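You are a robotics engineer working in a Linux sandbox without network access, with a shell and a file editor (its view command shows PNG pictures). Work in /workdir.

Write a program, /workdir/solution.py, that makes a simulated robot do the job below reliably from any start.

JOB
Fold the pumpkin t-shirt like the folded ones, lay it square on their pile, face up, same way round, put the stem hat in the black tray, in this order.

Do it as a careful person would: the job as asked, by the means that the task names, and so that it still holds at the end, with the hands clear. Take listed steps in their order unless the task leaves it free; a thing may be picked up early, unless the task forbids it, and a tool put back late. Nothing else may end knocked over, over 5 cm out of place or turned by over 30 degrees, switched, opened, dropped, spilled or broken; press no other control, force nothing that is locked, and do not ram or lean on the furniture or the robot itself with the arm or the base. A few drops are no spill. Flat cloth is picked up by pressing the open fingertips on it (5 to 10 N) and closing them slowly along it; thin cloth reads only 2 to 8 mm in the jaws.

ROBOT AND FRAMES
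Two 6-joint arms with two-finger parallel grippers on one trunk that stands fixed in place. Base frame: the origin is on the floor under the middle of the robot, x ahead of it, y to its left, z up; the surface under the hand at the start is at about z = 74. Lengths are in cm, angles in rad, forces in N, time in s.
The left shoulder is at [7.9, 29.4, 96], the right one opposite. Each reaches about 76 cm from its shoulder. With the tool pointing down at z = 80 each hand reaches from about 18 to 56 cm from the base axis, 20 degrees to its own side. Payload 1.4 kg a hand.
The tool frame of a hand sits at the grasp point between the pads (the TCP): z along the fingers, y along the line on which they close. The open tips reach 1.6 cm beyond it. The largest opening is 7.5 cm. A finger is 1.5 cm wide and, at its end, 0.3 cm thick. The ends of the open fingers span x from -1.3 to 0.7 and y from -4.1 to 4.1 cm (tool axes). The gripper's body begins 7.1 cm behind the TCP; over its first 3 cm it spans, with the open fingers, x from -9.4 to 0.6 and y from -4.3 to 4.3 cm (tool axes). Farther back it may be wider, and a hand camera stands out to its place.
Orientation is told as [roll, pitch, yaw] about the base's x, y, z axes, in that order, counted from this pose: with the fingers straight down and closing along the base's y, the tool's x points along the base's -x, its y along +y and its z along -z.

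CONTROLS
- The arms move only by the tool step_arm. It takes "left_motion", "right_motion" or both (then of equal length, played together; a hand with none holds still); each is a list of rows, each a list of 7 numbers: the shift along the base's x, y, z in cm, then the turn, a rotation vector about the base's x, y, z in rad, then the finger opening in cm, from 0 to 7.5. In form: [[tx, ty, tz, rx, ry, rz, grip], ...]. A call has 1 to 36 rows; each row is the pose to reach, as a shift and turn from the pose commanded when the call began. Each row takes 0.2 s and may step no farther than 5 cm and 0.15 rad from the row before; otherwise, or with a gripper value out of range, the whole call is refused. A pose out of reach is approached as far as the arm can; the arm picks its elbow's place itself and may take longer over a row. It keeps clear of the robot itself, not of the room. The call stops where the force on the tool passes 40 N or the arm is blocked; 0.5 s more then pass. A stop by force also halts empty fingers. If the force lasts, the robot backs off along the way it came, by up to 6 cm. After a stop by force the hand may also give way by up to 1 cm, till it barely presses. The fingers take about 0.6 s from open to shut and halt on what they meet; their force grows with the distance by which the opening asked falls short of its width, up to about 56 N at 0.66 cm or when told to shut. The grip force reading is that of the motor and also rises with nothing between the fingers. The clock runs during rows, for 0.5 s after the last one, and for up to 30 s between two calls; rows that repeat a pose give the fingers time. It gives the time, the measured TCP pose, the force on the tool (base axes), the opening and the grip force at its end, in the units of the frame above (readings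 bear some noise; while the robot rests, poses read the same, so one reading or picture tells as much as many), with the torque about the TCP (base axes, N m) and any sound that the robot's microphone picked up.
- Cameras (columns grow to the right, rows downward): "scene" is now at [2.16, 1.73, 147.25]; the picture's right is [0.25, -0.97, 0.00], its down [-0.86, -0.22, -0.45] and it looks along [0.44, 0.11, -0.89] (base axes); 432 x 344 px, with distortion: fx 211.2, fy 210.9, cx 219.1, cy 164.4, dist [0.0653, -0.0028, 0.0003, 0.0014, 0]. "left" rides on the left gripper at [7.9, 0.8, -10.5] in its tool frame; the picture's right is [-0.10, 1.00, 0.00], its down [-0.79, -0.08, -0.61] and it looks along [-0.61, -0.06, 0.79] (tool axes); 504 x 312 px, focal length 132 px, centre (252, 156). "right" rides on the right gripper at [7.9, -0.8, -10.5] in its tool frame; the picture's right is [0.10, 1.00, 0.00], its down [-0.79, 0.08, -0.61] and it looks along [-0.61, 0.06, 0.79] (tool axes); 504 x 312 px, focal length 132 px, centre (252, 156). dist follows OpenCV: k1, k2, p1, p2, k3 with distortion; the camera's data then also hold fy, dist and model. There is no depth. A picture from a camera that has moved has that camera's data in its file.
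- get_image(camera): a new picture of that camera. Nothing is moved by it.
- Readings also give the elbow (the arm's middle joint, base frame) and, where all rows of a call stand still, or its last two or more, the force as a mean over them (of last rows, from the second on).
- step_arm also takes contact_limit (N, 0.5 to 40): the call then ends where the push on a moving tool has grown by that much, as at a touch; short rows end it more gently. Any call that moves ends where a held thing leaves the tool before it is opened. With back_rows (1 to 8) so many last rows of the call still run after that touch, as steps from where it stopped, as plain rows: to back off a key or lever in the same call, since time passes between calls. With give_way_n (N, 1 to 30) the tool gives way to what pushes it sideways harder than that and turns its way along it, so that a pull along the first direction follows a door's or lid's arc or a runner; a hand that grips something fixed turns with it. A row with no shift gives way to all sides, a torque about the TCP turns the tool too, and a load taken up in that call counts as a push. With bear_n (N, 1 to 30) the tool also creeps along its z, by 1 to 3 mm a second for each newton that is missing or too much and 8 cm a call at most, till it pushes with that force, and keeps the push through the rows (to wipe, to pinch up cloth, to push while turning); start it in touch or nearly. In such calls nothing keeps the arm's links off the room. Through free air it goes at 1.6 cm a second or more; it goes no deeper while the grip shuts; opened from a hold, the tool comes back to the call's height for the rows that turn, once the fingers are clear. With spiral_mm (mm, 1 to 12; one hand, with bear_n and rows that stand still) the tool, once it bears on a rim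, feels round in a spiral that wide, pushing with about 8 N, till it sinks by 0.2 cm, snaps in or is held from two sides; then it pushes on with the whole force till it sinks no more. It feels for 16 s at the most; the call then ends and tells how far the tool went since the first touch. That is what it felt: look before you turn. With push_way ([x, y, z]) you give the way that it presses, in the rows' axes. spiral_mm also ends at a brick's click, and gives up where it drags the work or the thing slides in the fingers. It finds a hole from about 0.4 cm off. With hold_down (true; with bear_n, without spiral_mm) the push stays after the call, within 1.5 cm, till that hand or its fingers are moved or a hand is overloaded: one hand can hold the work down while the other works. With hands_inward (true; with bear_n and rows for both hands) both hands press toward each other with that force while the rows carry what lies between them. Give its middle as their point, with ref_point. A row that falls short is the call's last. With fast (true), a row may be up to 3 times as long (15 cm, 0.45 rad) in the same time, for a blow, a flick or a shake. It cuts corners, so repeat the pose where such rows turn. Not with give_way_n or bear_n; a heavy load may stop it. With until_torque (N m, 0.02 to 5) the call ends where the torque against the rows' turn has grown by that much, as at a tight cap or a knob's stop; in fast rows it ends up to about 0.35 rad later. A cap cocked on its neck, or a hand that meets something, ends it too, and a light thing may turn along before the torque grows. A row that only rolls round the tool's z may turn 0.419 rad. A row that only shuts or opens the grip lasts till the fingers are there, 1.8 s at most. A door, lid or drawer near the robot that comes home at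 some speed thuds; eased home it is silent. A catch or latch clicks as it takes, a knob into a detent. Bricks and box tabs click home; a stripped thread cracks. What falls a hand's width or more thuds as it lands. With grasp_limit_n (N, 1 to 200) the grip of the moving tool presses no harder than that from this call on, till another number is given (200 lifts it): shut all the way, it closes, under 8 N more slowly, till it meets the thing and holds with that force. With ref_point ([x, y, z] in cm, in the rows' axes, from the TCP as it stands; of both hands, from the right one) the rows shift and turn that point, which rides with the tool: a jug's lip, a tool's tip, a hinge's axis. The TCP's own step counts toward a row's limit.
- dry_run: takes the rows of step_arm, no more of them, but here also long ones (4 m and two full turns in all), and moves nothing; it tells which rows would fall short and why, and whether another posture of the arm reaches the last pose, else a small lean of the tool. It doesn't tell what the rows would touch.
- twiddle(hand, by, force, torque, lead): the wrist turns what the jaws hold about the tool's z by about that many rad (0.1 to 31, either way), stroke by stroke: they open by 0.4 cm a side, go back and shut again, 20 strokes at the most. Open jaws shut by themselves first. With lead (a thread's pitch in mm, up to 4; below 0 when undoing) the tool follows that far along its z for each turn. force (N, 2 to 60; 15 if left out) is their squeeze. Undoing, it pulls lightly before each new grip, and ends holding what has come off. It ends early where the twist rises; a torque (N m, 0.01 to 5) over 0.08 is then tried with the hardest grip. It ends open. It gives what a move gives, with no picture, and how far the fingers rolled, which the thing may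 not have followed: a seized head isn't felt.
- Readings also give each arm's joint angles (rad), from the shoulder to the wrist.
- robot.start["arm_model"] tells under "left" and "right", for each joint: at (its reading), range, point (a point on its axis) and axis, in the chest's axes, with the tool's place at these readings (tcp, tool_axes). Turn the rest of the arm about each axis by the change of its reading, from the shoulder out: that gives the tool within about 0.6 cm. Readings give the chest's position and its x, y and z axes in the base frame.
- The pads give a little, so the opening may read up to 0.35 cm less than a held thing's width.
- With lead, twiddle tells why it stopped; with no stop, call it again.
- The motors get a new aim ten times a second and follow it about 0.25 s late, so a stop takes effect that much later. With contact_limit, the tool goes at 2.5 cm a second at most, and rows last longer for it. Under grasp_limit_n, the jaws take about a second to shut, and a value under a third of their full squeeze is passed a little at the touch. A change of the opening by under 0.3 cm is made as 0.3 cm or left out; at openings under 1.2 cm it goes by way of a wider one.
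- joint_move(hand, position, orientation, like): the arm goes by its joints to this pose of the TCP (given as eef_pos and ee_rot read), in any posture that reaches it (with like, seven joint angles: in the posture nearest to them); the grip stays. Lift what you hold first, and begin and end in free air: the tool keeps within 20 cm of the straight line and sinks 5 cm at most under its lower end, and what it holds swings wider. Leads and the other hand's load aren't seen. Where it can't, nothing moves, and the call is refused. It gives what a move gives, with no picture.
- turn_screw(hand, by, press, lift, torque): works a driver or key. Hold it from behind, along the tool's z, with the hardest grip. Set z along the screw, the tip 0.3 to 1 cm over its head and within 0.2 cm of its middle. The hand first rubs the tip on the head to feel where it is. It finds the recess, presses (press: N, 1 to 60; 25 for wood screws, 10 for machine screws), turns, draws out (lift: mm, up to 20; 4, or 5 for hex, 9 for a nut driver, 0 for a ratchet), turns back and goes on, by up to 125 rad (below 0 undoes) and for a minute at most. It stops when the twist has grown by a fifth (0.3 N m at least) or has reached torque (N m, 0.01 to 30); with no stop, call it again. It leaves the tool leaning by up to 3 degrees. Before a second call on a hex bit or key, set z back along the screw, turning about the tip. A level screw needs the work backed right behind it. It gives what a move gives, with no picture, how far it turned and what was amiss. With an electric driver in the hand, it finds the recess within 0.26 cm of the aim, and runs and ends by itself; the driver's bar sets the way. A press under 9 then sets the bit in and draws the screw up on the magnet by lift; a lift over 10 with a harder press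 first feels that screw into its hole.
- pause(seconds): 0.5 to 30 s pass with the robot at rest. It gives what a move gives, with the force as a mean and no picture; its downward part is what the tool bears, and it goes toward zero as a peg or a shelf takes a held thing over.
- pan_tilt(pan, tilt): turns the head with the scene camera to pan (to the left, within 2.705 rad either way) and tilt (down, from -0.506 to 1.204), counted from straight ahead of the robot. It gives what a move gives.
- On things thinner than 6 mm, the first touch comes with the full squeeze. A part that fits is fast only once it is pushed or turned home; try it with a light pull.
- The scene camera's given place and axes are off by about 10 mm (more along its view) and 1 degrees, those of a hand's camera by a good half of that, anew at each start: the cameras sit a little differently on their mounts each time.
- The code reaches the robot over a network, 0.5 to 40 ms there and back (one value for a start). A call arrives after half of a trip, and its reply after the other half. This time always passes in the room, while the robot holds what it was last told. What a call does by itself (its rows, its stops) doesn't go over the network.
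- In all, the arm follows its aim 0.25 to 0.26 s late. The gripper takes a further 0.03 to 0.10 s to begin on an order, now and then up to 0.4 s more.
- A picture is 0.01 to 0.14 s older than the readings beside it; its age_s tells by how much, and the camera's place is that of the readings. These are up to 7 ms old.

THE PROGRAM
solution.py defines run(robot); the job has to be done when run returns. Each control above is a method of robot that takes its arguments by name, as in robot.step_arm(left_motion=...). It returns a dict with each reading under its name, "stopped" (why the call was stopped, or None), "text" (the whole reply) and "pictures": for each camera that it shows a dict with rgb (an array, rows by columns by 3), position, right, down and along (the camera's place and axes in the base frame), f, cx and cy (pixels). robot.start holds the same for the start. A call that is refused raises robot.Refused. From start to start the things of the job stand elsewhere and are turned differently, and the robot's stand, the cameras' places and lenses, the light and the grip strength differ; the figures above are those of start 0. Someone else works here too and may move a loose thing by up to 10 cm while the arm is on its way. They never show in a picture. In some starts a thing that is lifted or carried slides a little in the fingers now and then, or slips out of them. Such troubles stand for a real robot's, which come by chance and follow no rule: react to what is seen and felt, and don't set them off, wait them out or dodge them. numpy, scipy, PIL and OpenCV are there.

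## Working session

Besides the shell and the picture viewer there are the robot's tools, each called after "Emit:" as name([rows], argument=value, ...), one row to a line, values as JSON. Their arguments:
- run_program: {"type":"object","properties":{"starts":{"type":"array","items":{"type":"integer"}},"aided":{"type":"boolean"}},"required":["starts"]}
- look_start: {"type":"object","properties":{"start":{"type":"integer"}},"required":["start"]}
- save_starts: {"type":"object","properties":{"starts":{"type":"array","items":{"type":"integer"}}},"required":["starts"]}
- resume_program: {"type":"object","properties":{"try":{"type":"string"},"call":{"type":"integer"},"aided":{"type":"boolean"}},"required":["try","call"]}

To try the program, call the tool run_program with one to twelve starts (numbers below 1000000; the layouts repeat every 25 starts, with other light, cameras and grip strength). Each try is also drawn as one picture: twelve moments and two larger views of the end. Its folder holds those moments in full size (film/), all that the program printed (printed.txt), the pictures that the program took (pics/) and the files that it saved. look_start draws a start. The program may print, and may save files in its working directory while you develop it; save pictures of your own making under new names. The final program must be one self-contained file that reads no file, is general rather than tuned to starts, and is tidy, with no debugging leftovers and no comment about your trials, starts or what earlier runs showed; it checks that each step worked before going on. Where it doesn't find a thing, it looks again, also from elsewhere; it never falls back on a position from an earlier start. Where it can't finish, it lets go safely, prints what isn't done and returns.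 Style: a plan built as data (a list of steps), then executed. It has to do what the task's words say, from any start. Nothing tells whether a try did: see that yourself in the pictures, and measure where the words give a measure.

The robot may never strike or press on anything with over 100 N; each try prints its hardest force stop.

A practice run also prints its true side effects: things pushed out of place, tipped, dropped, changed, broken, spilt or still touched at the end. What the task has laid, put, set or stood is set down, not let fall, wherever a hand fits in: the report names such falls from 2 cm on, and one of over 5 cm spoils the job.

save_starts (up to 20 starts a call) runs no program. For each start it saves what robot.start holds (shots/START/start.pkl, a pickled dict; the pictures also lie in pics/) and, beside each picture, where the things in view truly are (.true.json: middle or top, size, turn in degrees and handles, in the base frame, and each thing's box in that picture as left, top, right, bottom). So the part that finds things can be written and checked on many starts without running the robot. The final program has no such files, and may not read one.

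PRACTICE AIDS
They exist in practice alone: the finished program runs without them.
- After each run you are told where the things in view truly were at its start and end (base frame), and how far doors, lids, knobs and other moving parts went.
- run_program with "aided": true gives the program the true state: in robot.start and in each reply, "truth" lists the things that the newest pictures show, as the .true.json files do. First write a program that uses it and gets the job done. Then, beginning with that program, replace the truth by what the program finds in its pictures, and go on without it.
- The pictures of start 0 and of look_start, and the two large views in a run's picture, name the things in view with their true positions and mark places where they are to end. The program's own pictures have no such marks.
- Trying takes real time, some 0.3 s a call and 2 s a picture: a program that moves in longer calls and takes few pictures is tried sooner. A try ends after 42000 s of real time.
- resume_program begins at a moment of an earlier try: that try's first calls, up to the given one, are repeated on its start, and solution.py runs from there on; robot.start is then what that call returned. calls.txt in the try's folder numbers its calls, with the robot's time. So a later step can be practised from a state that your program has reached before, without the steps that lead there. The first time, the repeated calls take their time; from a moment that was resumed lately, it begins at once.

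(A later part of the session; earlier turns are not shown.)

```bash
cd /workdir/dev; cat p1.py
```

```text
"""Fold the pumpkin t-shirt, lay it on the pile of folded ones, put the stem hat in the tray.

The shirt lies face down with its hem toward the robot. Its sides are folded in by the sleeve tips
and its hem is folded up to the collar. The packet is turned round on the table, taken by its open
end and laid over onto the pile, where it comes to lie face up with the collar away from the robot.

The scene camera tells where things are; the hand cameras guide the last centimetres.
Lengths are in cm and headings in degrees, in the base frame. A hand's pose is that of its tips.
"""
from collections import namedtuple
from contextlib import suppress
from dataclasses import dataclass, field
from functools import partial

import cv2
import numpy as np
from scipy.optimize import least_squares
from scipy.spatial.transform import Rotation

UP = np.array([0, 0, 1.0])
LEVEL = np.array([1, 1, 0.0])
SIDES = {"left": 1, "right": -1}

# The robot.
SHOULDER = {"left": np.array([6, 30, 96.0]), "right": np.array([6, -30, 96.0])}
UPPER_ARM, FOREARM, WRIST_LINK = 26.4, 25.2, 7.35
POINTING_DOWN = np.diag([-1, 1, -1.0])
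TIP = np.array([0, 0, 1.6])                 # from the TCP, in tool axes
WRIST = np.array([-4.24, 0, -18.35])        # from the tips, in tool axes
CAMERA_CORNER = np.array([9.6, 0, -10.8])   # from the tips, in tool axes
SAG = 0.7                                   # how far under its aim a hand comes to rest
PLATE_EDGE, PLATE_TOP = 16.0, 85.5          # the plate on which the arms stand
PAIR_LEAN, PAIR_GAP = 29, 11.2              # what hands side by side need to clear each other
HEAD_VIEWS = [(0.15, 1.05), (0.15, 0.9), (0.45, 1.1), (-0.2, 1.05)]

# The things. The shirt's outline is given as (u from the hem, v from the middle).
TABLE = 74.0
FLOOR = TABLE + 0.7                         # where the sagging arms meet the table, as they read it
HEM_CORNER, SLEEVE_TIP, NECK_POINT, NAPE = (0, 15.05), (30.6, 23), (39.7, 5.1), (38.5, 0)
OPEN_SIDE = [HEM_CORNER, (22.7, 15), (22.3, 18.8), SLEEVE_TIP, (35, 16), NECK_POINT]
PILE_OUTLINE = [(-9.9, 8.7), (8.1, 8.7), (9.9, 5.1), (8.7, 0), (9.9, -5.1), (8.1, -8.7), (-9.9, -8.7)]
PILE_HEIGHT, LAID_HEIGHT = 4.1, 6.5
TRAY_SIZE, TRAY_HEIGHT, TRAY_FLOOR = 10.0, 1.8, 0.4
HAT_BRIM, HAT_STEM = 1.0, 4.3               # heights of the leaves and of the grip on the stem
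HAT_CARRY = 3.8                             # just enough to clear the tray's rim
HANDOVER = np.array([50, 2, TABLE])         # a free spot that both hands reach


class Trouble(Exception):
    """A step did not go as planned."""


# ---------------------------------------------------------------- geometry

def vec(*values):
    return np.array(values, float)


def unit(v):
    return v / np.linalg.norm(v)


def wrap(deg):
    return (deg + 180) % 360 - 180


def direction(deg):
    return vec(np.cos(np.radians(deg)), np.sin(np.radians(deg)), 0)


def heading(v):
    return np.degrees(np.arctan2(v[1], v[0]))


def at_height(point, z):
    return vec(point[0], point[1], z)


def distance(a, b):
    """Distance along the table."""
    return np.hypot(a[0] - b[0], a[1] - b[1])


def rotation(rotvec):
    return Rotation.from_rotvec(rotvec).as_matrix()


def blend(first, last, share):
    """The orientation that lies the given share of the way between two others."""
    return rotation(Rotation.from_matrix(last @ first.T).as_rotvec() * share) @ first


def leaned(axes, toward, deg):
    """The tool's axes after its body has leaned over toward a level direction."""
    return rotation(np.cross(UP, toward) * np.radians(deg)) @ axes


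def upright(yaw):
    return rotation(UP * np.radians(yaw)) @ POINTING_DOWN


class Frame:
    """A place and heading on the table: u runs along the heading, v to its left."""

    def __init__(self, origin, deg):
        self.origin, self.deg = at_height(origin, TABLE), wrap(deg)
        self.u, self.v = direction(deg), direction(deg + 90)

    def at(self, u, v, z=0.0):
        return self.origin + u * self.u + v * self.v + z * UP

    def local(self, points):
        offset = np.asarray(points)[..., :2] - self.origin[:2]
        return offset @ self.u[:2], offset @ self.v[:2]

    def polygon(self, corners):
        return np.array([self.at(u, v) for u, v in corners])

    def shifted(self, by):
        return Frame(self.origin + by, self.deg)


# ---------------------------------------------------------------- the arms

def posture(hand, tip, axes):
    """Reach to spare (cm), wrist pitch and wrist roll (rad) of an arm with its tool so placed."""
    wrist = tip + axes @ WRIST - SHOULDER[hand]
    out = unit(wrist * LEVEL)
    across = np.cross(UP, out)
    along = axes[:, 2]
    link = unit(along - (along @ across) * across)
    span = vec(wrist @ out - 2, wrist[2]) - WRIST_LINK * vec(link @ out, link[2])
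    length = np.linalg.norm(span)
    bend = np.arccos(np.clip((length**2 + FOREARM**2 - UPPER_ARM**2) / (2 * length * FOREARM), -1, 1))
    pitch = np.arctan2(span[1], span[0]) - bend - np.arctan2(link[2], link @ out) - 0.25
    normal = np.cross(across, link)
    roll = np.arctan2(axes[:, 0] @ np.cross(normal, along), axes[:, 0] @ normal)
    return UPPER_ARM + FOREARM - length, pitch, roll


def reaches(hand, tip, axes, spare=2.5):
    slack, pitch, roll = posture(hand, tip, axes)
    return slack > spare and pitch < 1.3 and abs(roll) < 1.9


def least_lean(hand, tip, yaw, toward=None, spare=3.0):
    """The most upright tool axes that reach a place, leaning toward the shoulder or as told."""
    if toward is None:
        toward = unit((SHOULDER[hand] - tip) * LEVEL)
    for deg in range(60):
        axes = leaned(upright(yaw), toward, deg)
        if reaches(hand, tip, axes, spare):
            return axes
    raise Trouble(f"the {hand} hand does not reach {np.round(tip)}")


def within_joints(hand, tip, axes):
    """The given axes, leaned and rolled no more than the joints' ranges make necessary."""
    back = unit((SHOULDER[hand] - tip) * LEVEL)
    for _ in range(150):
        slack, pitch, roll = posture(hand, tip, axes)
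        if slack < 1.8 or pitch > 1.52:
            axes = leaned(axes, back, 0.5)
        elif abs(roll) > 2.0:
            axes = axes @ rotation(UP * np.sign(roll) * 0.01)
        else:
            break
    return axes


def paired(hand, tip, deg, pitch=0.0):
    """Tool axes for work side by side: closing along a heading, leaning apart, pitched forward."""
    side = SIDES[hand]
    for lean in range(PAIR_LEAN, PAIR_LEAN + 11):
        axes = leaned(upright(deg - 90 * side), direction(deg + 90 * side), lean)
        axes = leaned(axes, direction(deg), pitch)
        if posture(hand, tip, axes)[0] > 2.5:
            break
    return axes


class Pose(namedtuple("Pose", "tip axes grip", defaults=(None, None, None))):
    def raised(self, by):
        return self._replace(tip=self.tip + by * UP)


ASIDE = {"left": Pose(vec(36, 42, 88), leaned(upright(20), direction(153), 11), 3),
         "right": Pose(vec(32, -24, 90), leaned(upright(45), direction(-90), 20), 3)}
PARKED = {"left": Pose(vec(24, 50, 98), leaned(upright(45), direction(-135), 17), 4),
          "right": Pose(vec(24, -45, 98), leaned(upright(-30), direction(140), 16), 4)}


class Arms:
    """Moves the hands along ways of poses. What a pose leaves open stays as it is."""

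    def __init__(self, robot):
        self.robot, self.reply = robot, robot.start
        self.aim = {hand: self.pose(hand) for hand in SIDES}

    def pose(self, hand):
        axes = Rotation.from_euler("xyz", self.reply[hand + "_ee_rot"]).as_matrix() @ POINTING_DOWN
        tip = np.array(self.reply[hand + "_eef_pos"]) + axes @ TIP
        return Pose(tip, axes, float(np.clip(self.reply[hand + "_opening"], 0, 7.5)))

    def lag(self, hand):
        """How far the aim lies beyond the place that the soft arm has got to."""
        return self.aim[hand].tip - self.pose(hand).tip

    def holds(self, hand, least=0.09):
        return self.aim[hand].grip == 0 and self.pose(hand).grip > least

    def move(self, ways, step=4.8, turn=0.145, **options):
        rows = [{hand: self.aim[hand] for hand in ways}]
        for poses in zip(*ways.values()):
            goal = {hand: Pose(*(old if new is None else new for new, old in zip(pose, rows[-1][hand])))
                    for hand, pose in zip(ways, poses)}
            for row in self._divide(rows[-1], self._reachable(goal), step, turn):
                rows += self._divide(rows[-1], self._reachable(row), 4.9, 0.148)
        self.play({hand: [row[hand] for row in rows[1:]] for hand in ways}, **options)

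    def play(self, paths, **options):
        """Send rows as they are, in as many calls as it takes."""
        for first in range(0, len(next(iter(paths.values()))), 36):
            part = {hand: path[first:first + 36] for hand, path in paths.items()}
            motions = {hand + "_motion": [self._row(hand, pose) for pose in path]
                       for hand, path in part.items()}
            self.reply = self.robot.step_arm(**motions, **options)
            stopped = self.reply["stopped"]
            for hand, path in part.items():
                self._note_aim(hand, path[-1], "bear_n" in options)
            if stopped and "contact_limit" in options:
                return
            if stopped:
                raise Trouble(stopped)

    def bear(self, paths, force):
        self.play(paths, bear_n=force, push_way=[0, 0, -1])

    def press(self, hands, force):
        self.bear({hand: [self.aim[hand]] * 8 for hand in hands}, force)

    def _note_aim(self, hand, goal, bearing):
        reached = self.pose(hand)
        if self.reply["stopped"] or "out of reach" in self.reply["text"]:
            goal = reached._replace(grip=goal.grip)
        elif bearing:
            give = 0.3 + (distance(goal.tip, SHOULDER[hand]) / 42) ** 2
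            goal = goal._replace(tip=at_height(goal.tip, reached.tip[2] - give))
        self.aim[hand] = goal

    def _row(self, hand, pose):
        start = self.aim[hand]
        shift = (pose.tip - pose.axes @ TIP) - (start.tip - start.axes @ TIP)
        turn = Rotation.from_matrix(pose.axes @ start.axes.T).as_rotvec()
        return [float(x) for x in (*shift, *turn, pose.grip)]

    def _reachable(self, row):
        """The row with the hands far enough apart and leaning as their joints need."""
        left, right = (row.get(hand, self.aim[hand]).tip for hand in SIDES)
        lack = max(0, PAIR_GAP - distance(left, right)) * unit((left - right) * LEVEL) / len(row)
        tips = {hand: pose.tip + SIDES[hand] * lack for hand, pose in row.items()}
        return {hand: Pose(tips[hand], within_joints(hand, tips[hand], pose.axes), pose.grip)
                for hand, pose in row.items()}

    @staticmethod
    def _divide(first, last, step, turn):
        count = 1
        for hand, a in first.items():
            b = last[hand]
            count = max(count, np.linalg.norm(b.tip - a.tip) / step,
                        np.linalg.norm(b.tip - a.tip - (b.axes - a.axes) @ TIP) / 4.9,
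                        Rotation.from_matrix(b.axes @ a.axes.T).magnitude() / turn)
        return [{hand: Pose(a.tip + (last[hand].tip - a.tip) * share,
                            blend(a.axes, last[hand].axes, share),
                            a.grip + (last[hand].grip - a.grip) * share) for hand, a in first.items()}
                for share in np.linspace(0, 1, int(np.ceil(count)) + 1)[1:]]

    def rise(self, hands, z=86.0):
        low = [hand for hand in hands if self.aim[hand].tip[2] < z - 0.5]
        if low:
            self.move({hand: [Pose(at_height(self.aim[hand].tip, z))] for hand in low})

    def park(self, hands=tuple(SIDES)):
        """Take the hands out of the scene camera's view."""
        away = [hand for hand in hands if not self.parked(hand)]
        if away:
            self.rise(away)
            self.move({hand: [ASIDE[hand], PARKED[hand]] for hand in away})
        for hand in away:
            aim = self.aim[hand]
            self.aim[hand] = aim._replace(tip=at_height(aim.tip, self.pose(hand).tip[2] + SAG))

    def parked(self, hand):
        return distance(self.aim[hand].tip, PARKED[hand].tip) < 3

    def come(self, goals):
        """Bring hands from wherever they are to poses in free air over the table."""
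        self.rise(goals, 82.0)
        self.move({hand: [ASIDE[hand] if self.parked(hand) else Pose(), goal]
                   for hand, goal in goals.items()})

    def settle(self, ways, **options):
        """Move so that the hands themselves, not just their aims, get to the poses."""
        self.move({hand: [pose._replace(tip=pose.tip + self.lag(hand)) for pose in way]
                   for hand, way in ways.items()}, **options)

    def nudge(self, shifts, **options):
        """Move along ways that are given as shifts from where the hands are."""
        self.move({hand: [Pose(self.aim[hand].tip + shift) for shift in way]
                   for hand, way in shifts.items()}, **options)


# ---------------------------------------------------------------- pictures

GRID = 0.25
MAT = np.array([120, 150, 120.0])   # the colour that the mat has once a picture is white-balanced
ORANGE = 0.065                      # the redness halfway between the mat's and the cloth's


def project(picture, points):
    """Columns and rows at which points show."""
    offset = np.asarray(points, float) - picture["position"]
    depth = offset @ picture["along"]
    x, y = (offset @ picture[axis] / np.maximum(depth, 1e-3) for axis in ("right", "down"))
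    if "dist" in picture:
        k1, k2, p1, p2, k3 = picture["dist"]
        r = np.minimum(x * x + y * y, 4)
        scale = 1 + k1 * r + k2 * r**2 + k3 * r**3
        x, y = (x * scale + 2 * p1 * x * y + p2 * (r + 2 * x * x),
                y * scale + p1 * (r + 2 * y * y) + 2 * p2 * x * y)
    return (np.where(depth > 0, picture["cx"] + picture["f"] * x, -9),
            np.where(depth > 0, picture["cy"] + picture.get("fy", picture["f"]) * y, -9))


class TopView:
    """A picture redrawn as a map of the level plane at height z. What it doesn't show is black."""

    def __init__(self, picture, z, centre=(44, 4), half=(32, 52), grid=GRID):
        self.z, self.grid, self.corner = z, grid, vec(*centre[:2]) - half
        counts = np.round(2 * np.ones(2) * half / grid).astype(int) + 1
        x, y = np.meshgrid(*(low + np.arange(n) * grid for low, n in zip(self.corner, counts)))
        self.points = np.stack([x, y, np.full_like(x, z)], -1)
        columns, rows = (np.clip(a, -9, 9999).astype("f4") for a in project(picture, self.points))
        self.rgb = cv2.remap(picture["rgb"].astype("f4"), columns, rows, cv2.INTER_LINEAR)
        self.shown = self.rgb.max(-1) > 3

    def redness(self):
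        return (self.rgb[..., 0] - self.rgb[..., 1]) / (self.rgb.sum(-1) + 12)

    def orange(self):
        return self.redness() > ORANGE

    def leaf_green(self):
        red, green, blue = np.moveaxis(self.rgb / MAT, -1, 0)
        return (green > 1.35 * blue + 0.05) & (green > 1.1 * red)

    def darkness(self):
        return np.clip(1 - self.rgb.max(-1) / MAT.max(), 0, 1) * self.shown

    def patches(self, mask, least_area, trim=3):
        """The connected parts of a mask, with their holes filled and thin lines left out."""
        filled = np.zeros(mask.shape, "u1")
        cv2.drawContours(filled, self._contours(mask.astype("u1")), -1, 1, cv2.FILLED)
        filled = cv2.morphologyEx(filled, cv2.MORPH_OPEN, np.ones((trim, trim)))
        found = []
        for contour in self._contours(filled):
            if cv2.contourArea(contour) * self.grid**2 > least_area:
                inside = cv2.drawContours(np.zeros_like(filled), [contour], -1, 1, cv2.FILLED) > 0
                outline = self.points[contour[:, 0, 1], contour[:, 0, 0]]
                core = cv2.erode(inside.astype("u1"), np.ones((7, 7))) > 0
                dark = self.rgb[..., 0] < 0.62 * np.median(self.rgb[inside][:, 0])
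                found.append(Patch(self.points[inside], outline, self.points[core & dark], self.grid))
        return found

    @staticmethod
    def _contours(mask):
        return cv2.findContours(mask, cv2.RETR_EXTERNAL, cv2.CHAIN_APPROX_NONE)[0]


class Patch:
    """A region of a top view: its points, its outline and the points of the dark print on it."""

    def __init__(self, points, outline, printed, grid):
        self.points, self.outline, self.printed = points, outline, printed
        self.area, self.centre = len(points) * grid**2, points.mean(0)
        self.shows_face = len(printed) * grid**2 > 15
        self.frame = self.length = self.width = self.fill = None

    def boxed(self, deg):
        """Fit the smallest rectangle whose length runs within 40 degrees of a heading."""
        boxes = []
        for angle in deg + np.arange(-40, 40.5, 1.0):
            low, high = np.percentile(Frame(self.centre, angle).local(self.points[::3]), [2, 98], axis=1)
            boxes.append((np.prod(high - low), angle, (low + high) / 2, (high - low) / 0.96))
        _, angle, middle, (self.length, self.width) = min(boxes, key=lambda box: box[0])
        self.frame = Frame(Frame(self.centre, angle).at(*middle), angle)
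        self.fill = self.area / (self.length * self.width)
        return self


def white_balance(picture):
    """The gains that give the mat its usual colour. The mat is the least red part of the table."""
    view = TopView(picture, TABLE, (46, 10), (24, 32), 1.0)
    colours, redness = view.rgb[view.shown], view.redness()[view.shown]
    return MAT / np.median(colours[redness <= np.percentile(redness, 40)], axis=0)


def nearest(patches, point):
    return min(patches, key=lambda patch: distance(patch.centre, point), default=None)


def shirt_outline(folded=(), half_width=9.0):
    """The shirt's outline with the given sides (+1 left, -1 right) folded in."""
    folded_side = [(0, half_width), (37.9, half_width), NECK_POINT]
    left, right = ([(u, side * v) for u, v in (folded_side if side in folded else OPEN_SIDE)]
                   for side in (1, -1))
    return np.array(left + [NAPE] + right[::-1])


def fit_outline(picture, patch, corners, guess):
    """The frame in which an outline fits a patch best, and the share of the patch's edge it meets."""
    eye = picture["position"]
    hidden = eye[0] + (PLATE_EDGE - eye[0]) * (eye[2] - TABLE) / (eye[2] - PLATE_TOP)
    points = patch.outline[patch.outline[:, 0] > hidden + 2.5][::2]
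    edges = np.roll(corners, -1, 0) - corners

    def gaps(x):
        offset = np.stack(Frame(x[:2], x[2]).local(points), 1)[:, None] - corners
        share = np.clip((offset * edges).sum(-1) / (edges**2).sum(-1), 0, 1)
        return np.linalg.norm(offset - share[..., None] * edges, axis=-1).min(1)

    x = vec(*guess.origin[:2], guess.deg)
    for scale in (3.0, 1.3):
        x = least_squares(gaps, x, loss="cauchy", f_scale=scale).x
    return Frame(x[:2], x[2]), np.mean(gaps(x) < 1.5)


def cloth_patches(picture, z):
    view = TopView(picture, TABLE + z)
    return view.patches(view.orange(), 150)


def find_spread_shirt(picture):
    for patch in cloth_patches(picture, 0.3):
        if patch.area > 900:
            guesses = (Frame(patch.centre - 20.5 * direction(deg), deg) for deg in (0, -20, 20))
            frame, share = max((fit_outline(picture, patch, shirt_outline(), guess) for guess in guesses),
                               key=lambda fit: fit[1])
            if share > 0.75:
                return frame, patch
    return None


def find_pile(picture, near):
    """The folded shirts: a filled rectangle of cloth with the dark face printed on it."""
    boxes = [patch.boxed(0) for patch in cloth_patches(picture, PILE_HEIGHT) if patch.area < 500]
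    return nearest([box for box in boxes if 15 < box.width < 23 and 15 < box.length < 25
                    and box.fill > 0.88 and box.shows_face], near)


def find_tray(picture, near=(48, 0), within=(20, 44)):
    """The tray shows as a square black rim with brighter ground all round it."""
    reach = TRAY_SIZE / 2 + 2
    view = TopView(picture, TABLE + TRAY_HEIGHT - 0.3, near, np.add(within, reach))
    darkness, half = view.darkness(), int(reach / GRID)
    inner = np.s_[half:-half, half:-half]
    spots = np.stack(np.meshgrid(*[np.arange(-half - 10, half + 11) * GRID] * 2), -1)
    found = []
    for deg in range(-45, 45, 5):
        out = np.abs(Frame(vec(0, 0), deg).local(spots)).max(0) - TRAY_SIZE / 2
        rim, ground = (-0.9 < out) & (out < 0), (0.8 < out) & (out < 1.8)
        contrast = cv2.filter2D(darkness, -1, rim / rim.sum() - ground / ground.sum())[inner]
        found.append((contrast.max(), Frame(view.points[inner].reshape(-1, 3)[contrast.argmax()], deg)))
    contrast, frame = max(found, key=lambda candidate: candidate[0])
    return frame if contrast > 0.4 else None


def find_hat(picture, near, within=None):
    """The middle of the hat's leaves, on the table."""
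    area = {"centre": near, "half": within, "grid": 0.1} if within else {"grid": 0.2}
    view = TopView(picture, TABLE + HAT_BRIM, **area)
    hats = []
    for patch in view.patches(view.leaf_green(), 4):
        middle, radius = cv2.minEnclosingCircle(patch.outline[:, :2].astype("f4"))
        if 1.5 < radius < 4:
            hats.append(at_height(middle, TABLE))
    return min(hats, key=lambda hat: distance(hat, near), default=None)


def match(picture, outline, around, levels, size=4.0, search=3.5):
    """The shift that fits a prism of cloth best to a picture, judged near one point, and how well."""
    grid = 0.1
    view = TopView(picture, np.mean(levels), around, size, grid)
    weight = (np.clip((view.redness() - ORANGE) / 0.1, -1, 1) * (view.rgb.max(-1) > 25)).astype("f4")
    margin = int(round(search / grid))
    shape = np.zeros(np.add(weight.shape, 2 * margin), "u1")
    eye = picture["position"]
    for z in np.linspace(*levels, 4):
        seen = eye[:2] + (outline[:, :2] - eye[:2]) * (eye[2] - view.z) / (eye[2] - z)
        cv2.fillPoly(shape, [np.round(((seen - view.corner) / grid + margin) * 16).astype("i4")],
                     255, cv2.LINE_8, 4)
    score = cv2.matchTemplate(shape.astype("f4") / 127.5 - 1, weight, cv2.TM_CCORR)
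    score /= np.abs(weight).sum() + 1
    shift_y, shift_x = (margin - np.indices(score.shape)) * grid
    best = np.argmax(score - 0.025 * (shift_x**2 + shift_y**2) / search**2)
    return vec(shift_x.flat[best], shift_y.flat[best], 0), score.flat[best]


def mount_error(picture, pose):
    """How far a hand camera sits from its given place (tool axes), judged by its own finger tips."""
    tips = np.array([pose.tip + pose.axes @ vec(0.45, side * (pose.grip / 2 + 0.15), 0) for side in (-1, 1)])
    seen = []
    for column, row in np.stack(project(picture, tips), 1).astype(int):
        window = picture["rgb"][row - 18:row + 20, column - 17:column + 18].max(2).astype("f4")
        window = cv2.resize(window, None, fx=4, fy=4, interpolation=cv2.INTER_CUBIC)
        dark, bright = np.percentile(window[-16:], 8), np.percentile(window[:24], 20)
        labels = cv2.connectedComponents((window < (dark + bright) / 2).astype("u1"))[1]
        if bright < 1.7 * dark or not labels[-1].any():
            return None
        rows, columns = np.nonzero(labels == np.bincount(labels[-1][labels[-1] > 0]).argmax())
        if rows.min() < 8:
            return None
        seen.append([column - 17.5 + (columns[rows < rows.min() + 6].mean() + 0.5) / 4,
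                     row - 18.5 + (rows.min() + 2.5) / 4])

    def misses(error):
        moved = {**picture, "position": picture["position"] + pose.axes @ error}
        return (np.stack(project(moved, tips), 1) - seen).ravel()

    fit = least_squares(misses, np.zeros(3))
    return fit.x if np.abs(fit.fun).max() < 4 else None


class Eyes:
    def __init__(self, robot, arms):
        self.robot, self.arms = robot, arms
        self.head = None
        self.mount = {hand: np.zeros(3) for hand in SIDES}
        self.gains = {}

    def picture(self, camera):
        picture = self.robot.get_image(camera=camera)["pictures"][camera]
        if camera not in self.gains:
            self.gains[camera] = white_balance(picture)
        return {**picture, "rgb": (picture["rgb"] * self.gains[camera]).astype("f4")}

    def find(self, name, finder):
        """Look for a thing with the hands out of the way, from other head poses too if need be."""
        self.arms.park()
        for view in HEAD_VIEWS:
            if view != self.head:
                self.robot.pan_tilt(pan=view[0], tilt=view[1])
                self.head = view
            found = finder(self.picture("scene"))
            if found is not None:
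                return found
        raise Trouble(f"the {name} is not to be seen")

    def from_hand(self, hand):
        """A hand camera's picture, with its mount corrected and the fingers blacked out."""
        picture, pose = self.picture(hand), self.arms.pose(hand)
        picture["position"] = picture["position"] + pose.axes @ self.mount[hand]
        finger = np.array([(x, y, 0.15) for x in (-1.4, 0.8) for y in (-0.25, 0.6)]
                          + [(x, y, -7) for x in (-2.5, 2.5) for y in (-0.3, 4.5)])
        for side in (-1, 1):
            corners = pose.tip + ((finger + vec(0, pose.grip / 2, 0)) * vec(1, side, 1)) @ pose.axes.T
            hull = cv2.convexHull(np.stack(project(picture, corners), 1).astype("i4"))
            cv2.fillConvexPoly(picture["rgb"], hull, (0, 0, 0))
        return picture
```

```bash
cd /workdir/dev; cat p2.py
```

```text
# ---------------------------------------------------------------- handling cloth

@dataclass
class Pinch:
    """Where and how a hand is to pinch up the edge of a cloth."""
    edge: np.ndarray        # a point of the edge
    inward: np.ndarray      # the way from there into the cloth
    axes: np.ndarray
    outline: np.ndarray     # to know the cloth by in the hand's pictures
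    depth: float            # how far inside the edge the inner finger lands
    margin: float = 1.4     # how far outside it the outer finger lands
    thickness: float = 0.3
    scoop: float = 0.0      # how far the hand tips back as it shuts, to get under all the layers
    shift: np.ndarray = field(default_factory=lambda: np.zeros(3))  # as the hand's camera finds it

    @property
    def opening(self):
        return self.depth + self.margin

    def tilt(self, opening):
        """The tilt that keeps the outer finger on the table and the inner one on the cloth."""
        step = 0.7 * self.thickness
        return min(self.scoop, 5 + np.degrees(np.arcsin(step / max(opening, step))))

    def pose(self, above, opening=None):
        middle = self.edge + self.shift + self.inward * (self.depth - self.margin) / 2
        return Pose(at_height(middle, TABLE + 0.2 + self.thickness + above),
                    leaned(self.axes, -self.inward, self.tilt(self.opening)), opening or self.opening)

    def sight(self, picture, floor, **window):
        shift, fit = match(picture, self.outline + self.shift, self.edge + self.shift,
                           (floor, floor + self.thickness), **window)
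        if fit < 0.5:
            raise Trouble("the cloth is not where it was seen")
        self.shift = self.shift + shift

    def closing(self, start, rows):
        """Rows that sweep the outer finger in while the inner one stays where it is."""
        def inner_finger(opening, tilt):
            slope = self.inward * np.cos(np.radians(tilt)) - UP * np.sin(np.radians(tilt))
            return (opening + 0.3 * (opening > 0)) / 2 * slope

        path, first = [], self.tilt(start.grip)
        tilt = first
        for row in range(1, rows + 4):
            opening = start.grip * max(0, 1 - row / rows)
            tilt = min(tilt + 4, self.tilt(opening))
            path.append(Pose(start.tip + inner_finger(start.grip, first) - inner_finger(opening, tilt),
                             leaned(start.axes, -self.inward, tilt - first), opening))
        return path


def land_on_edges(job, pinches, force):
    """Set the open fingers down astride the edges, and again where the cameras show them off."""
    arms = job.arms
    arms.settle({hand: [pinch.pose(3, 5.5)] for hand, pinch in pinches.items()}, step=4)
    for hand, pinch in pinches.items():
        pinch.sight(job.eyes.from_hand(hand), FLOOR)
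    arms.settle({hand: [pinch.pose(2.7), pinch.pose(1.4)] for hand, pinch in pinches.items()})
    off = list(pinches)
    for tries_left in (2, 1, 0):
        arms.press(off, force)
        misses = {}
        for hand in off:
            pinch, tip = pinches[hand], arms.pose(hand).tip
            floor = tip[2] - pinch.opening / 2 * np.sin(np.radians(pinch.tilt(pinch.opening)))
            pinch.sight(job.eyes.from_hand(hand), floor)
            short, aside = Frame(tip, heading(pinch.inward)).local(pinch.pose(0).tip)
            if not (-0.6 < short < 0.4 and abs(aside) < 0.6 * len(pinches) + 0.1):
                misses[hand] = (pinch.pose(0).tip - tip) * LEVEL
        if not (misses and tries_left):
            return
        arms.nudge({hand: [3.5 * UP, 3.5 * UP + miss, 2.3 * UP + miss] for hand, miss in misses.items()})
        off = list(misses)


def pinch_up(job, pinches, force, least=0.09):
    """Pinch up edges of the cloth. Gives where each hand's tips shut."""
    arms, shut_at = job.arms, {}
    arms.come({hand: pinch.pose(8, 5.5) for hand, pinch in pinches.items()})
    for hand, pinch in pinches.items():
        pinch.sight(job.eyes.from_hand(hand), FLOOR, size=7, search=5.5)
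    for _ in range(3):
        land_on_edges(job, pinches, force)
        rows = max(int(pinch.opening / (0.35 if pinch.scoop > 20 else 0.7)) for pinch in pinches.values())
        arms.bear({hand: pinch.closing(arms.aim[hand], rows) for hand, pinch in pinches.items()}, force)
        shut_at.update({hand: arms.pose(hand).tip for hand in pinches})
        arms.nudge({hand: [(1.5 - arms.lag(hand)[2]) * UP + 0.3 * pinch.inward] * 2
                    for hand, pinch in pinches.items()}, **GRASP)
        pinches = {hand: pinch for hand, pinch in pinches.items() if not arms.holds(hand, least)}
        if not pinches:
            return shut_at
        arms.move({hand: [Pose(grip=5.5)] * 3 for hand in pinches})
        for pinch in pinches.values():
            pinch.depth = min(pinch.depth + 0.6 * pinch.thickness + 0.2, 7.4 - pinch.margin)
    raise Trouble("the fingers do not get hold of the cloth")


GRASP = {}


def release(arms, hands, onward):
    """Open a little while moving on, so that the edge falls flat, and draw the fingers out."""
    way = [(0.3, 0, 1.5), (0.8, 0, 2.5), (2, 0.5, 2.5), (2, 2, 2.5)]
    paths = {hand: [Pose(arms.aim[hand].tip + on * onward + up * UP, grip=grip) for on, up, grip in way]
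             for hand in hands}
    for hand, path in paths.items():
        path.append(Pose(path[-1].tip - 4 * arms.aim[hand].axes[:, 2]))
    arms.move(paths, step=1.5)


def check_hold(arms, hands):
    if not all(arms.holds(hand) for hand in hands):
        raise Trouble("the cloth slipped out of the fingers")


def swing(arms, hand, end, axes, height, bow=np.zeros((5, 3))):
    """Carry a pinched edge over in an arc, bowed sideways by the given offsets."""
    start, way = arms.aim[hand], []
    for share in np.linspace(0, 1, 15)[1:]:
        tip = (start.tip + (end - start.tip) * (1 - np.cos(np.pi * share)) / 2
               + UP * height * np.sin(np.pi * share)
               + [np.interp(share, (0, 0.3, 0.55, 0.8, 1), offsets) for offsets in bow.T])
        way.append(Pose(tip, blend(start.axes, axes, min(1, 2 * share))))
    arms.move({hand: way + way[-1:]}, step=2.6, turn=0.13)
    check_hold(arms, [hand])


class Pair:
    """Both hands side by side in a frame: a gap apart, with their middle at an offset from its axis."""

    def __init__(self, job, frame, gap, offset=0.0):
        self.arms, self.eyes = job.arms, job.eyes
        self.frame, self.gap, self.offset = frame, gap, offset
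        self.skew = 0.0     # how much farther on the left hand has to go, and the right one less far

    def carry(self, way, step=2.5):
        """Go along a way of (u, height, pitch). An edge between the hands is kept taut."""
        strain = (self.arms.lag("left") - self.arms.lag("right")) @ self.frame.v / 2
        paths = {hand: [] for hand in SIDES}
        for u, z, pitch in way:
            for hand, side in SIDES.items():
                tip = self.frame.at(u + side * self.skew, self.offset + side * (self.gap / 2 - strain), z)
                paths[hand].append(Pose(tip, paired(hand, tip, self.frame.deg, pitch)))
        self.arms.settle(paths, step=step, turn=0.13)

    def sight(self, outline, corner, thickness, **window):
        """Move the frame to where the hand cameras find an outline, each by the corner on its side."""
        shifts = []
        for hand, side in SIDES.items():
            shift, fit = match(self.eyes.from_hand(hand), self.frame.polygon(outline),
                               self.frame.at(corner[0], side * corner[1]),
                               (FLOOR, FLOOR + thickness), **window)
            if fit > 0.5:
                shifts.append(shift)
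        if shifts:
            self.frame = self.frame.shifted(np.mean(shifts, axis=0))
            self.skew = np.clip((shifts[0] - shifts[-1]) @ self.frame.u / 2, -1.2, 1.2)

    def let_fall(self):
        release(self.arms, SIDES, self.frame.u)
        self.arms.nudge({hand: [6 * side * self.frame.v + 3 * UP - 3 * self.frame.u]
                         for hand, side in SIDES.items()})


def take_edge(job, frame, width, force, least=0.09, **settings):
    """Pinch up, near its corners, an edge that runs across a frame's origin. Gives the pair of hands."""
    outline = frame.polygon([(0, width / 2), (20, width / 2), (20, -width / 2), (0, -width / 2)])
    edges = {hand: frame.at(0, side * max(width / 2 - 2.4, PAIR_GAP / 2)) for hand, side in SIDES.items()}
    pinches = {hand: Pinch(edge, frame.u, paired(hand, edge, frame.deg), outline, **settings)
               for hand, edge in edges.items()}
    shut_at = pinch_up(job, pinches, force, least)
    frame = frame.shifted(np.mean([pinch.shift for pinch in pinches.values()], axis=0))
    offset = frame.local(list(shut_at.values()))[1].mean()
    return Pair(job, frame, distance(*shut_at.values()) + STRETCH, offset)


def drag(arms, hand, start, way, force):
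    """Press the open fingers on the cloth and take it along a way of (shift, tool axes)."""
    arms.come({hand: start.raised(6)})
    arms.settle({hand: [start.raised(1.4)]})
    arms.press([hand], force)
    here = arms.aim[hand].tip
    arms.move({hand: [Pose(here + shift, axes) for shift, axes in way + way[-1:]]},
              step=0.8, turn=0.13, bear_n=force, push_way=[0, 0, -1])
    arms.nudge({hand: [4 * UP, 5 * UP - 4 * arms.aim[hand].axes[:, 2]]})


def crosswise(hand, tip, yaw):
    """Tool axes that close across a heading, leaning back to reach, or forward to clear the plate."""
    forward = (PLATE_EDGE + 10.5 - tip[0]) * 4.5
    if forward > 0:
        return leaned(upright(yaw), direction(yaw), min(forward, 33))
    return least_lean(hand, tip, yaw, -direction(yaw))


# ---------------------------------------------------------------- the steps

HALF_WIDTH = 9.0                            # of the folded shirt
SLEEVE_GRIP, SLEEVE_END, SLEEVE_ARC = (29.6, 22.5), 0.5, 8.8
SLEEVE_BOW = (0, -3, -2, 2, 1.5)            # toward the hem first, so that its corner goes over too
STRETCH = 3.0                               # how much farther apart the hands aim than they hold an edge
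HEM_CLEAR = 24.0                            # the least x at which hands side by side can work
HEM_SCOOP, HEM_APEX, HEM_SHORT, HEM_DROP = 15, 19.5, 1.4, 2.8
BITE_DEPTH, BITE_SCOOP, BITE_LEAST = 2.8, 30, 0.4
LAY_START, LAY_END, LAY_DROP = -10.5, 7.0, 6.8


class Job:
    """The robot, and what its scene camera has shown so far."""

    def __init__(self, robot):
        self.arms = Arms(robot)
        self.eyes = Eyes(robot, self.arms)
        self.bias = np.zeros(3)     # from where the scene camera sees a thing to where the hands find it
        self.shirt = None           # frame of the shirt, at the middle of its hem
        self.folded = ()            # its sides that are folded in
        self.cloth = None           # the patch that it covers
        self.turned = False
        self.pile = None            # the patch of the pile
        self.pile_frame = None      # where the hands find the pile
        self.pile_skew = 0.0
        self.tray = self.hat = None

    def see_shirt(self):
        """Find the shirt again, whichever of its sides are folded in by now."""
        def finder(picture):
            patch = nearest(cloth_patches(picture, 0.5), self.shirt.at(20, 0))
            if patch is None or patch.area < 450:
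                return None
            fits = {folded: fit_outline(picture, patch, shirt_outline(folded), self.shirt)
                    for folded in ((), (1,), (1, -1))}
            folded = max(fits, key=lambda folded: fits[folded][1])
            frame, share = fits[folded]
            return (frame, folded, patch) if share > 0.4 else None

        self.shirt, self.folded, self.cloth = self.eyes.find("shirt", finder)

    def see_packet(self):
        def finder(picture):
            patches = [patch for patch in cloth_patches(picture, 1.3)
                       if distance(patch.centre, self.pile.centre) > 12]
            patch = nearest(patches, self.cloth.centre)
            return patch and patch.boxed(0)

        self.cloth = self.eyes.find("shirt", finder)

    def outermost(self, side, first=-5, last=45):
        """The point (u, v) of the shirt's edge that lies farthest to one side, in a stretch of u."""
        u, v = self.shirt.local(self.cloth.outline)
        index = np.argmax(np.where((first < u) & (u < last), side * v, -99))
        return u[index], v[index]


def survey(job):
    job.shirt, job.cloth = job.eyes.find("shirt", find_spread_shirt)
    job.pile = job.eyes.find("pile", lambda picture: find_pile(picture, job.cloth.centre))


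def calibrate(job):
    """Over the bright shirt the dark finger tips show where each hand's camera sits."""
    spots = {hand: job.shirt.at(11, 9 * side, 7) for hand, side in SIDES.items()}
    job.arms.come({hand: Pose(tip, least_lean(hand, tip, 0), 5.5) for hand, tip in spots.items()})
    for hand in SIDES:
        error = mount_error(job.eyes.picture(hand), job.arms.pose(hand))
        if error is not None:
            job.eyes.mount[hand] = error


def side_is_in(job, side):
    job.see_shirt()
    return side * job.outermost(side, first=14)[1] < HALF_WIDTH + 4.5


def sight_collar(job, hand, pose):
    """Learn where a hand finds the collar from a pose; the arms' readings err by their posture."""
    job.arms.come({hand: pose.raised(4)})
    job.arms.settle({hand: [pose]})
    picture = job.eyes.from_hand(hand)
    for size, search in ((10, 5), (8, 2)):
        shirt = job.shirt.shifted(job.bias)
        shift, fit = match(picture, shirt.polygon(shirt_outline(job.folded)), shirt.at(*NAPE),
                           (FLOOR, FLOOR + 0.3), size, search)
        if fit < 0.5:
            raise Trouble("the collar is not where it was seen")
        job.bias = job.bias + shift


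def fold_side(job, side):
    """Take the sleeve by its tip over to the middle; the whole side follows it."""
    if side * job.outermost(side)[1] < SLEEVE_TIP[1] - 3:
        return tuck(job, side)
    (u, v), shirt = SLEEVE_GRIP, job.shirt.shifted(job.bias)
    edge, middle = shirt.at(u, side * v), shirt.at(u, 0, 3.5)
    hand, yaw = "left", shirt.deg
    if side < 0 and distance(middle, SHOULDER["right"]) < distance(edge, SHOULDER["left"]) + 1:
        hand = "right"
    elif side < 0:
        yaw += np.clip(2.5 * edge[1], -27, 0)
    axes = least_lean(hand, middle + max(SLEEVE_BOW) * shirt.u, shirt.deg, spare=2.5)
    sight_collar(job, hand, Pose(middle + 3.5 * shirt.u, axes, 1.5))
    shirt = job.shirt.shifted(job.bias)
    edge = shirt.at(u, side * v)
    pinch_up(job, {hand: Pinch(edge, direction(yaw - 90 * side), crosswise(hand, edge, yaw),
                               shirt.polygon(shirt_outline()), depth=2.3)}, 5)
    swing(job.arms, hand, shirt.at(u, -side * SLEEVE_END, 3.3), axes, SLEEVE_ARC,
          np.outer(SLEEVE_BOW, shirt.u))
    release(job.arms, [hand], -side * shirt.v)


def hem_is_clear(job):
    return (job.shirt.origin + job.bias)[0] > HEM_CLEAR - 1.5


def pull_out(job):
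    shirt = job.shirt.shifted(job.bias)
    spot, shift = shirt.at(35.3, 0, 0.6), shirt.u * (HEM_CLEAR - shirt.origin[0])
    axes = crosswise("left", spot + shift, shirt.deg)
    drag(job.arms, "left", Pose(spot, axes, 4.5), [(shift, axes)], 6)
    job.shirt = job.shirt.shifted(shift)
    job.see_shirt()


def stray_sides(job):
    return [side for side in (1, -1) if side * job.outermost(side)[1] > HALF_WIDTH + 2.7]


def tuck(job, side):
    """Turn in what sticks out farthest on one side."""
    shirt = job.shirt.shifted(job.bias)
    u, v = job.outermost(side)
    edge, across, excess = shirt.at(max(u, 1.5), v), -side * shirt.v, side * v - HALF_WIDTH
    hand = min(SIDES, key=lambda hand: distance(shirt.at(u, v / 2), SHOULDER[hand]))
    pinch = Pinch(edge, across, crosswise(hand, edge, shirt.deg), job.cloth.outline + job.bias, depth=2.3)
    end = pinch_up(job, {hand: pinch}, 5)[hand] + (2 * excess - 4.5) * across + 1.5 * UP
    swing(job.arms, hand, end, crosswise(hand, end, shirt.deg), 0.6 * excess)
    release(job.arms, [hand], across)


def tuck_strays(job):
    tuck(job, stray_sides(job)[0])
    job.see_shirt()


def fold_across(job):
    """Lift the hem till the shirt slides within reach, then lay it on the shoulders."""
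    shirt = job.shirt.shifted(job.bias)
    left, right = (job.outermost(side, last=3)[1] for side in (1, -1))
    hem = shirt.shifted(shirt.v * (left + right) / 2)
    pair = take_edge(job, hem, left - right + 0.4, 6, depth=2.4, thickness=0.8, scoop=HEM_SCOOP)
    job.bias = job.bias + pair.frame.origin - hem.origin
    pair.frame = job.shirt.shifted(job.bias)
    back = HEM_CLEAR - 1.5 - pair.frame.origin[0]
    pair.carry([(2.5, 6, 0), (2, 11, -5), (back, HEM_APEX, -10)])
    check_hold(job.arms, SIDES)
    pair.frame = pair.frame.shifted(pair.frame.u * (back + 45.5 - HEM_APEX - NAPE[0]))
    end = NAPE[0] - HEM_SHORT
    for stop, search in (((end - 11, 13.5, -5), 5.0), ((end - 3.5, 5.5, 0), 3.0)):
        pair.carry([stop])
        pair.sight(shirt_outline((1, -1)), (38.5, 7.5), 0.6, size=search + 1, search=search)
    pair.carry([(end - 1.5, HEM_DROP + 0.8, 0)] + [(end, HEM_DROP, 0)] * 2, 2)
    pair.let_fall()


def is_packet(job):
    job.see_packet()
    return job.cloth.length < 26


def is_turned(job):
    return job.turned and abs(job.cloth.frame.deg) < 9


def turn_packet(job):
    """Turn the packet on the table till its open end faces the robot."""
    packet = job.cloth.frame.shifted(job.bias)
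    by = -1.15 * packet.deg if job.turned else -192 - packet.deg
    yaw = heading(packet.origin - SHOULDER["left"]) - by / 2
    shift = vec(41, job.pile.centre[1] + job.bias[1] + 31.5, TABLE) - packet.origin
    drag(job.arms, "left", Pose(packet.at(0, 0, 2), upright(yaw), 7.4),
         [(shift * share, upright(yaw + by * share)) for share in (0.25, 0.5, 0.75, 1)], 10)
    job.turned = True
    job.arms.move({"left": [Pose(job.arms.aim["left"].tip + 3 * UP, upright(yaw + by / 2))]})
    job.see_packet()


def measure_pile(job):
    """Find the pile's far corners with the hands where they will end up laying the shirt."""
    job.pile = job.eyes.find("pile", lambda picture: find_pile(picture, job.pile.centre))
    pair = Pair(job, job.pile.frame.shifted(job.bias + job.pile.frame.u), 13)
    spots = {hand: pair.frame.at(5, 8 * side, 12) for hand, side in SIDES.items()}
    job.arms.come({hand: Pose(tip, paired(hand, tip, pair.frame.deg), 4) for hand, tip in spots.items()})
    for _ in range(2):
        pair.carry([(LAY_END, LAY_DROP + 0.5, 8)], 4)
        pair.sight(PILE_OUTLINE, (8.5, 7.5), PILE_HEIGHT - 0.5)
    job.pile_frame, job.pile_skew = pair.frame, pair.skew
    job.arms.rise(SIDES, 88)


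def lay_on_pile(job):
    """Take the packet by its open end, let it hang, and lay it over away from the robot."""
    packet = job.cloth.frame.shifted(job.bias)
    pair = take_edge(job, packet.shifted(-packet.u * (job.cloth.length / 2 + 0.3)), job.cloth.width + 0.6,
                     6, BITE_LEAST, depth=BITE_DEPTH, margin=1.0, thickness=1.0, scoop=BITE_SCOOP)
    pair.carry([(3, 6, 0), (4.5, 11, 0)])
    check_hold(job.arms, SIDES)
    pair.carry([(6.5, 16, 0), (9, 21, -5), (9, 24.5, -10)])
    pair.frame = job.pile_frame
    start = max(LAY_START, PLATE_EDGE + 2.3 - pair.frame.origin[0])
    pair.carry([(start + 4, 24.5, -10), (start, 24.5, -10)])
    check_hold(job.arms, SIDES)
    pair.skew = job.pile_skew
    pair.carry([(start, 22, -10), (start + 2.5, 19.7, -5), (-2, 15.3, 0), (3, 10.5, 5)], 2)
    pair.carry([(LAY_END - 0.8, LAY_DROP + 0.8, 8)] + [(LAY_END, LAY_DROP, 8)] * 2, 2)
    pair.let_fall()


def is_on_pile(job):
    """Nothing is left of the shirt where it lay, and the pile shows its face."""
    patches = job.eyes.find("pile", lambda picture: cloth_patches(picture, LAID_HEIGHT) or None)
    stack = nearest(patches, job.pile.centre)
    left_behind = distance(nearest(patches, job.cloth.centre).centre, job.cloth.centre) < 15
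    return stack.shows_face and not left_behind


def stem_grip(job, hand, place, leans=range(20, 50, 2)):
    """The tool's axes and lean for holding the hat at a place, with its camera clear of the pile."""
    straight = heading(place - SHOULDER[hand])
    for swerve in sorted(range(-60, 61, 10), key=abs):
        for lean in leans:
            axes = leaned(upright(straight + swerve), -direction(straight + swerve), lean)
            tip = on_stem(place, axes).tip
            camera = tip + axes @ CAMERA_CORNER
            beside = np.abs(job.pile_frame.local(camera)).max() > HALF_WIDTH + 6
            if reaches(hand, tip, axes) and (beside or camera[2] > TABLE + LAID_HEIGHT + 2.5):
                return axes, lean
    return None, None


def on_stem(place, axes, grip=None):
    return Pose(place + HAT_STEM * UP + axes @ TIP, axes, grip)


def take_hat(job):
    """Take the hat by its stem. Gives the hand that holds it, its lean, and how high it holds it."""
    arms, hat = job.arms, job.hat + job.bias
    hand = next((hand for hand in ("right", "left") if stem_grip(job, hand, hat)[1]), None)
    if hand is None:
        raise Trouble("the hat is out of reach")
    axes, lean = stem_grip(job, hand, hat)
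    arms.come({hand: on_stem(hat, axes, 7).raised(12)})
    for height in (12, 4, 4, 4, 4):
        arms.settle({hand: [on_stem(hat, axes).raised(height)]})
        seen = find_hat(job.eyes.from_hand(hand), hat, within=14)
        if seen is None:
            raise Trouble("the hat is not where it was seen")
        moved, hat = distance(seen, hat), seen
        if height < 12 and moved < 0.8:
            break
        if moved > 2.5:
            axes, lean = stem_grip(job, hand, hat)
            if axes is None:
                raise Trouble(f"the hat is out of the {hand} hand's reach")
    arms.settle({hand: [on_stem(hat, axes).raised(1.5)]})
    for height in (0, -1.3):
        arms.settle({hand: [on_stem(hat, axes, 7).raised(height)] * 2})
        arms.move({hand: [Pose(grip=0)]}, grasp_limit_n=15)
        held_at = arms.pose(hand).tip[2] - on_stem(hat, axes).tip[2]
        arms.nudge({hand: [HAT_CARRY * UP]}, step=1.5)
        if arms.holds(hand, 0.5):
            return hand, lean, held_at
        arms.move({hand: [Pose(grip=7)] * 3})
    raise Trouble("the fingers missed the hat")


def move_hat(job):
    """Set the hat in the tray or, with the left hand, down where the right one reaches it."""
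    arms = job.arms
    hand, lean, held_at = take_hat(job)
    place = job.tray.shifted(job.bias).at(0, 0, TRAY_FLOOR) if hand == "right" else HANDOVER
    axes, _ = stem_grip(job, hand, place, [lean])
    if axes is None:
        raise Trouble("the tray is out of reach")
    for within in (12, 3):
        arms.settle({hand: [on_stem(place, axes).raised(held_at + HAT_CARRY)]}, step=2, turn=0.1)
        tray = hand == "right" and find_tray(job.eyes.from_hand(hand), place, within)
        if tray:
            place = tray.at(0, 0, TRAY_FLOOR)
    if not arms.holds(hand, 0.5):
        raise Trouble("the hat slipped out of the fingers")
    arms.settle({hand: [on_stem(place, axes).raised(held_at + 2)]}, step=2)
    arms.settle({hand: [on_stem(place, axes).raised(held_at - 0.2)] * 2}, step=0.7)
    arms.move({hand: [Pose(grip=5)] * 3}, grasp_limit_n=200)
    arms.nudge({hand: [4 * UP, 13 * UP]})


def hat_is_in_tray(job):
    job.tray = job.eyes.find("tray", find_tray)
    job.hat = job.eyes.find("hat", lambda picture: find_hat(picture, job.tray.origin))
    return np.abs(job.tray.local(job.hat)).max() < 2.8


# ---------------------------------------------------------------- the plan

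Step = namedtuple("Step", "name act done tries", defaults=(None, 2))

PLAN = [
    Step("find the shirt and the pile", survey),
    Step("check the hand cameras", calibrate),
    Step("fold the left side in", partial(fold_side, side=1), partial(side_is_in, side=1), 3),
    Step("fold the right side in", partial(fold_side, side=-1), partial(side_is_in, side=-1), 3),
    Step("pull the hem clear of the robot", pull_out, hem_is_clear, 3),
    Step("tuck in what sticks out", tuck_strays, lambda job: not stray_sides(job), 4),
    Step("fold the hem up to the collar", fold_across, is_packet),
    Step("turn the folded shirt round", turn_packet, is_turned, 4),
    Step("measure the pile", measure_pile),
    Step("lay the shirt on the pile", lay_on_pile, is_on_pile),
    Step("put the hat in the tray", move_hat, hat_is_in_tray, 6),
]


def let_go(arms):
    """Set down whatever the hands hold, open them and raise them."""
    holding = [hand for hand in SIDES if arms.holds(hand)]
    if holding:
        arms.move({hand: [Pose(at_height(arms.aim[hand].tip, TABLE + 2))] for hand in holding},
                  contact_limit=10)
        arms.move({hand: [Pose(grip=5)] * 3 for hand in holding}, grasp_limit_n=200)
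    arms.rise(SIDES, 88)


def carry_out(job, step):
    """Act till the step's check finds it done; a step without one checks itself as it goes."""
    for tries_left in range(step.tries, -1, -1):
        try:
            if step.done and step.done(job):
                return True
            if tries_left:
                step.act(job)
                if not step.done:
                    return True
        except (Trouble, job.arms.robot.Refused) as trouble:
            print(f"Trouble in '{step.name}': {trouble}")
            with suppress(Trouble, job.arms.robot.Refused):
                let_go(job.arms)
    return False


def run(robot):
    job = Job(robot)
    for index, step in enumerate(PLAN):
        if not carry_out(job, step):
            print("Not done:", "; ".join(step.name for step in PLAN[index:]))
            break
    with suppress(Trouble, robot.Refused):
        job.arms.park()
```

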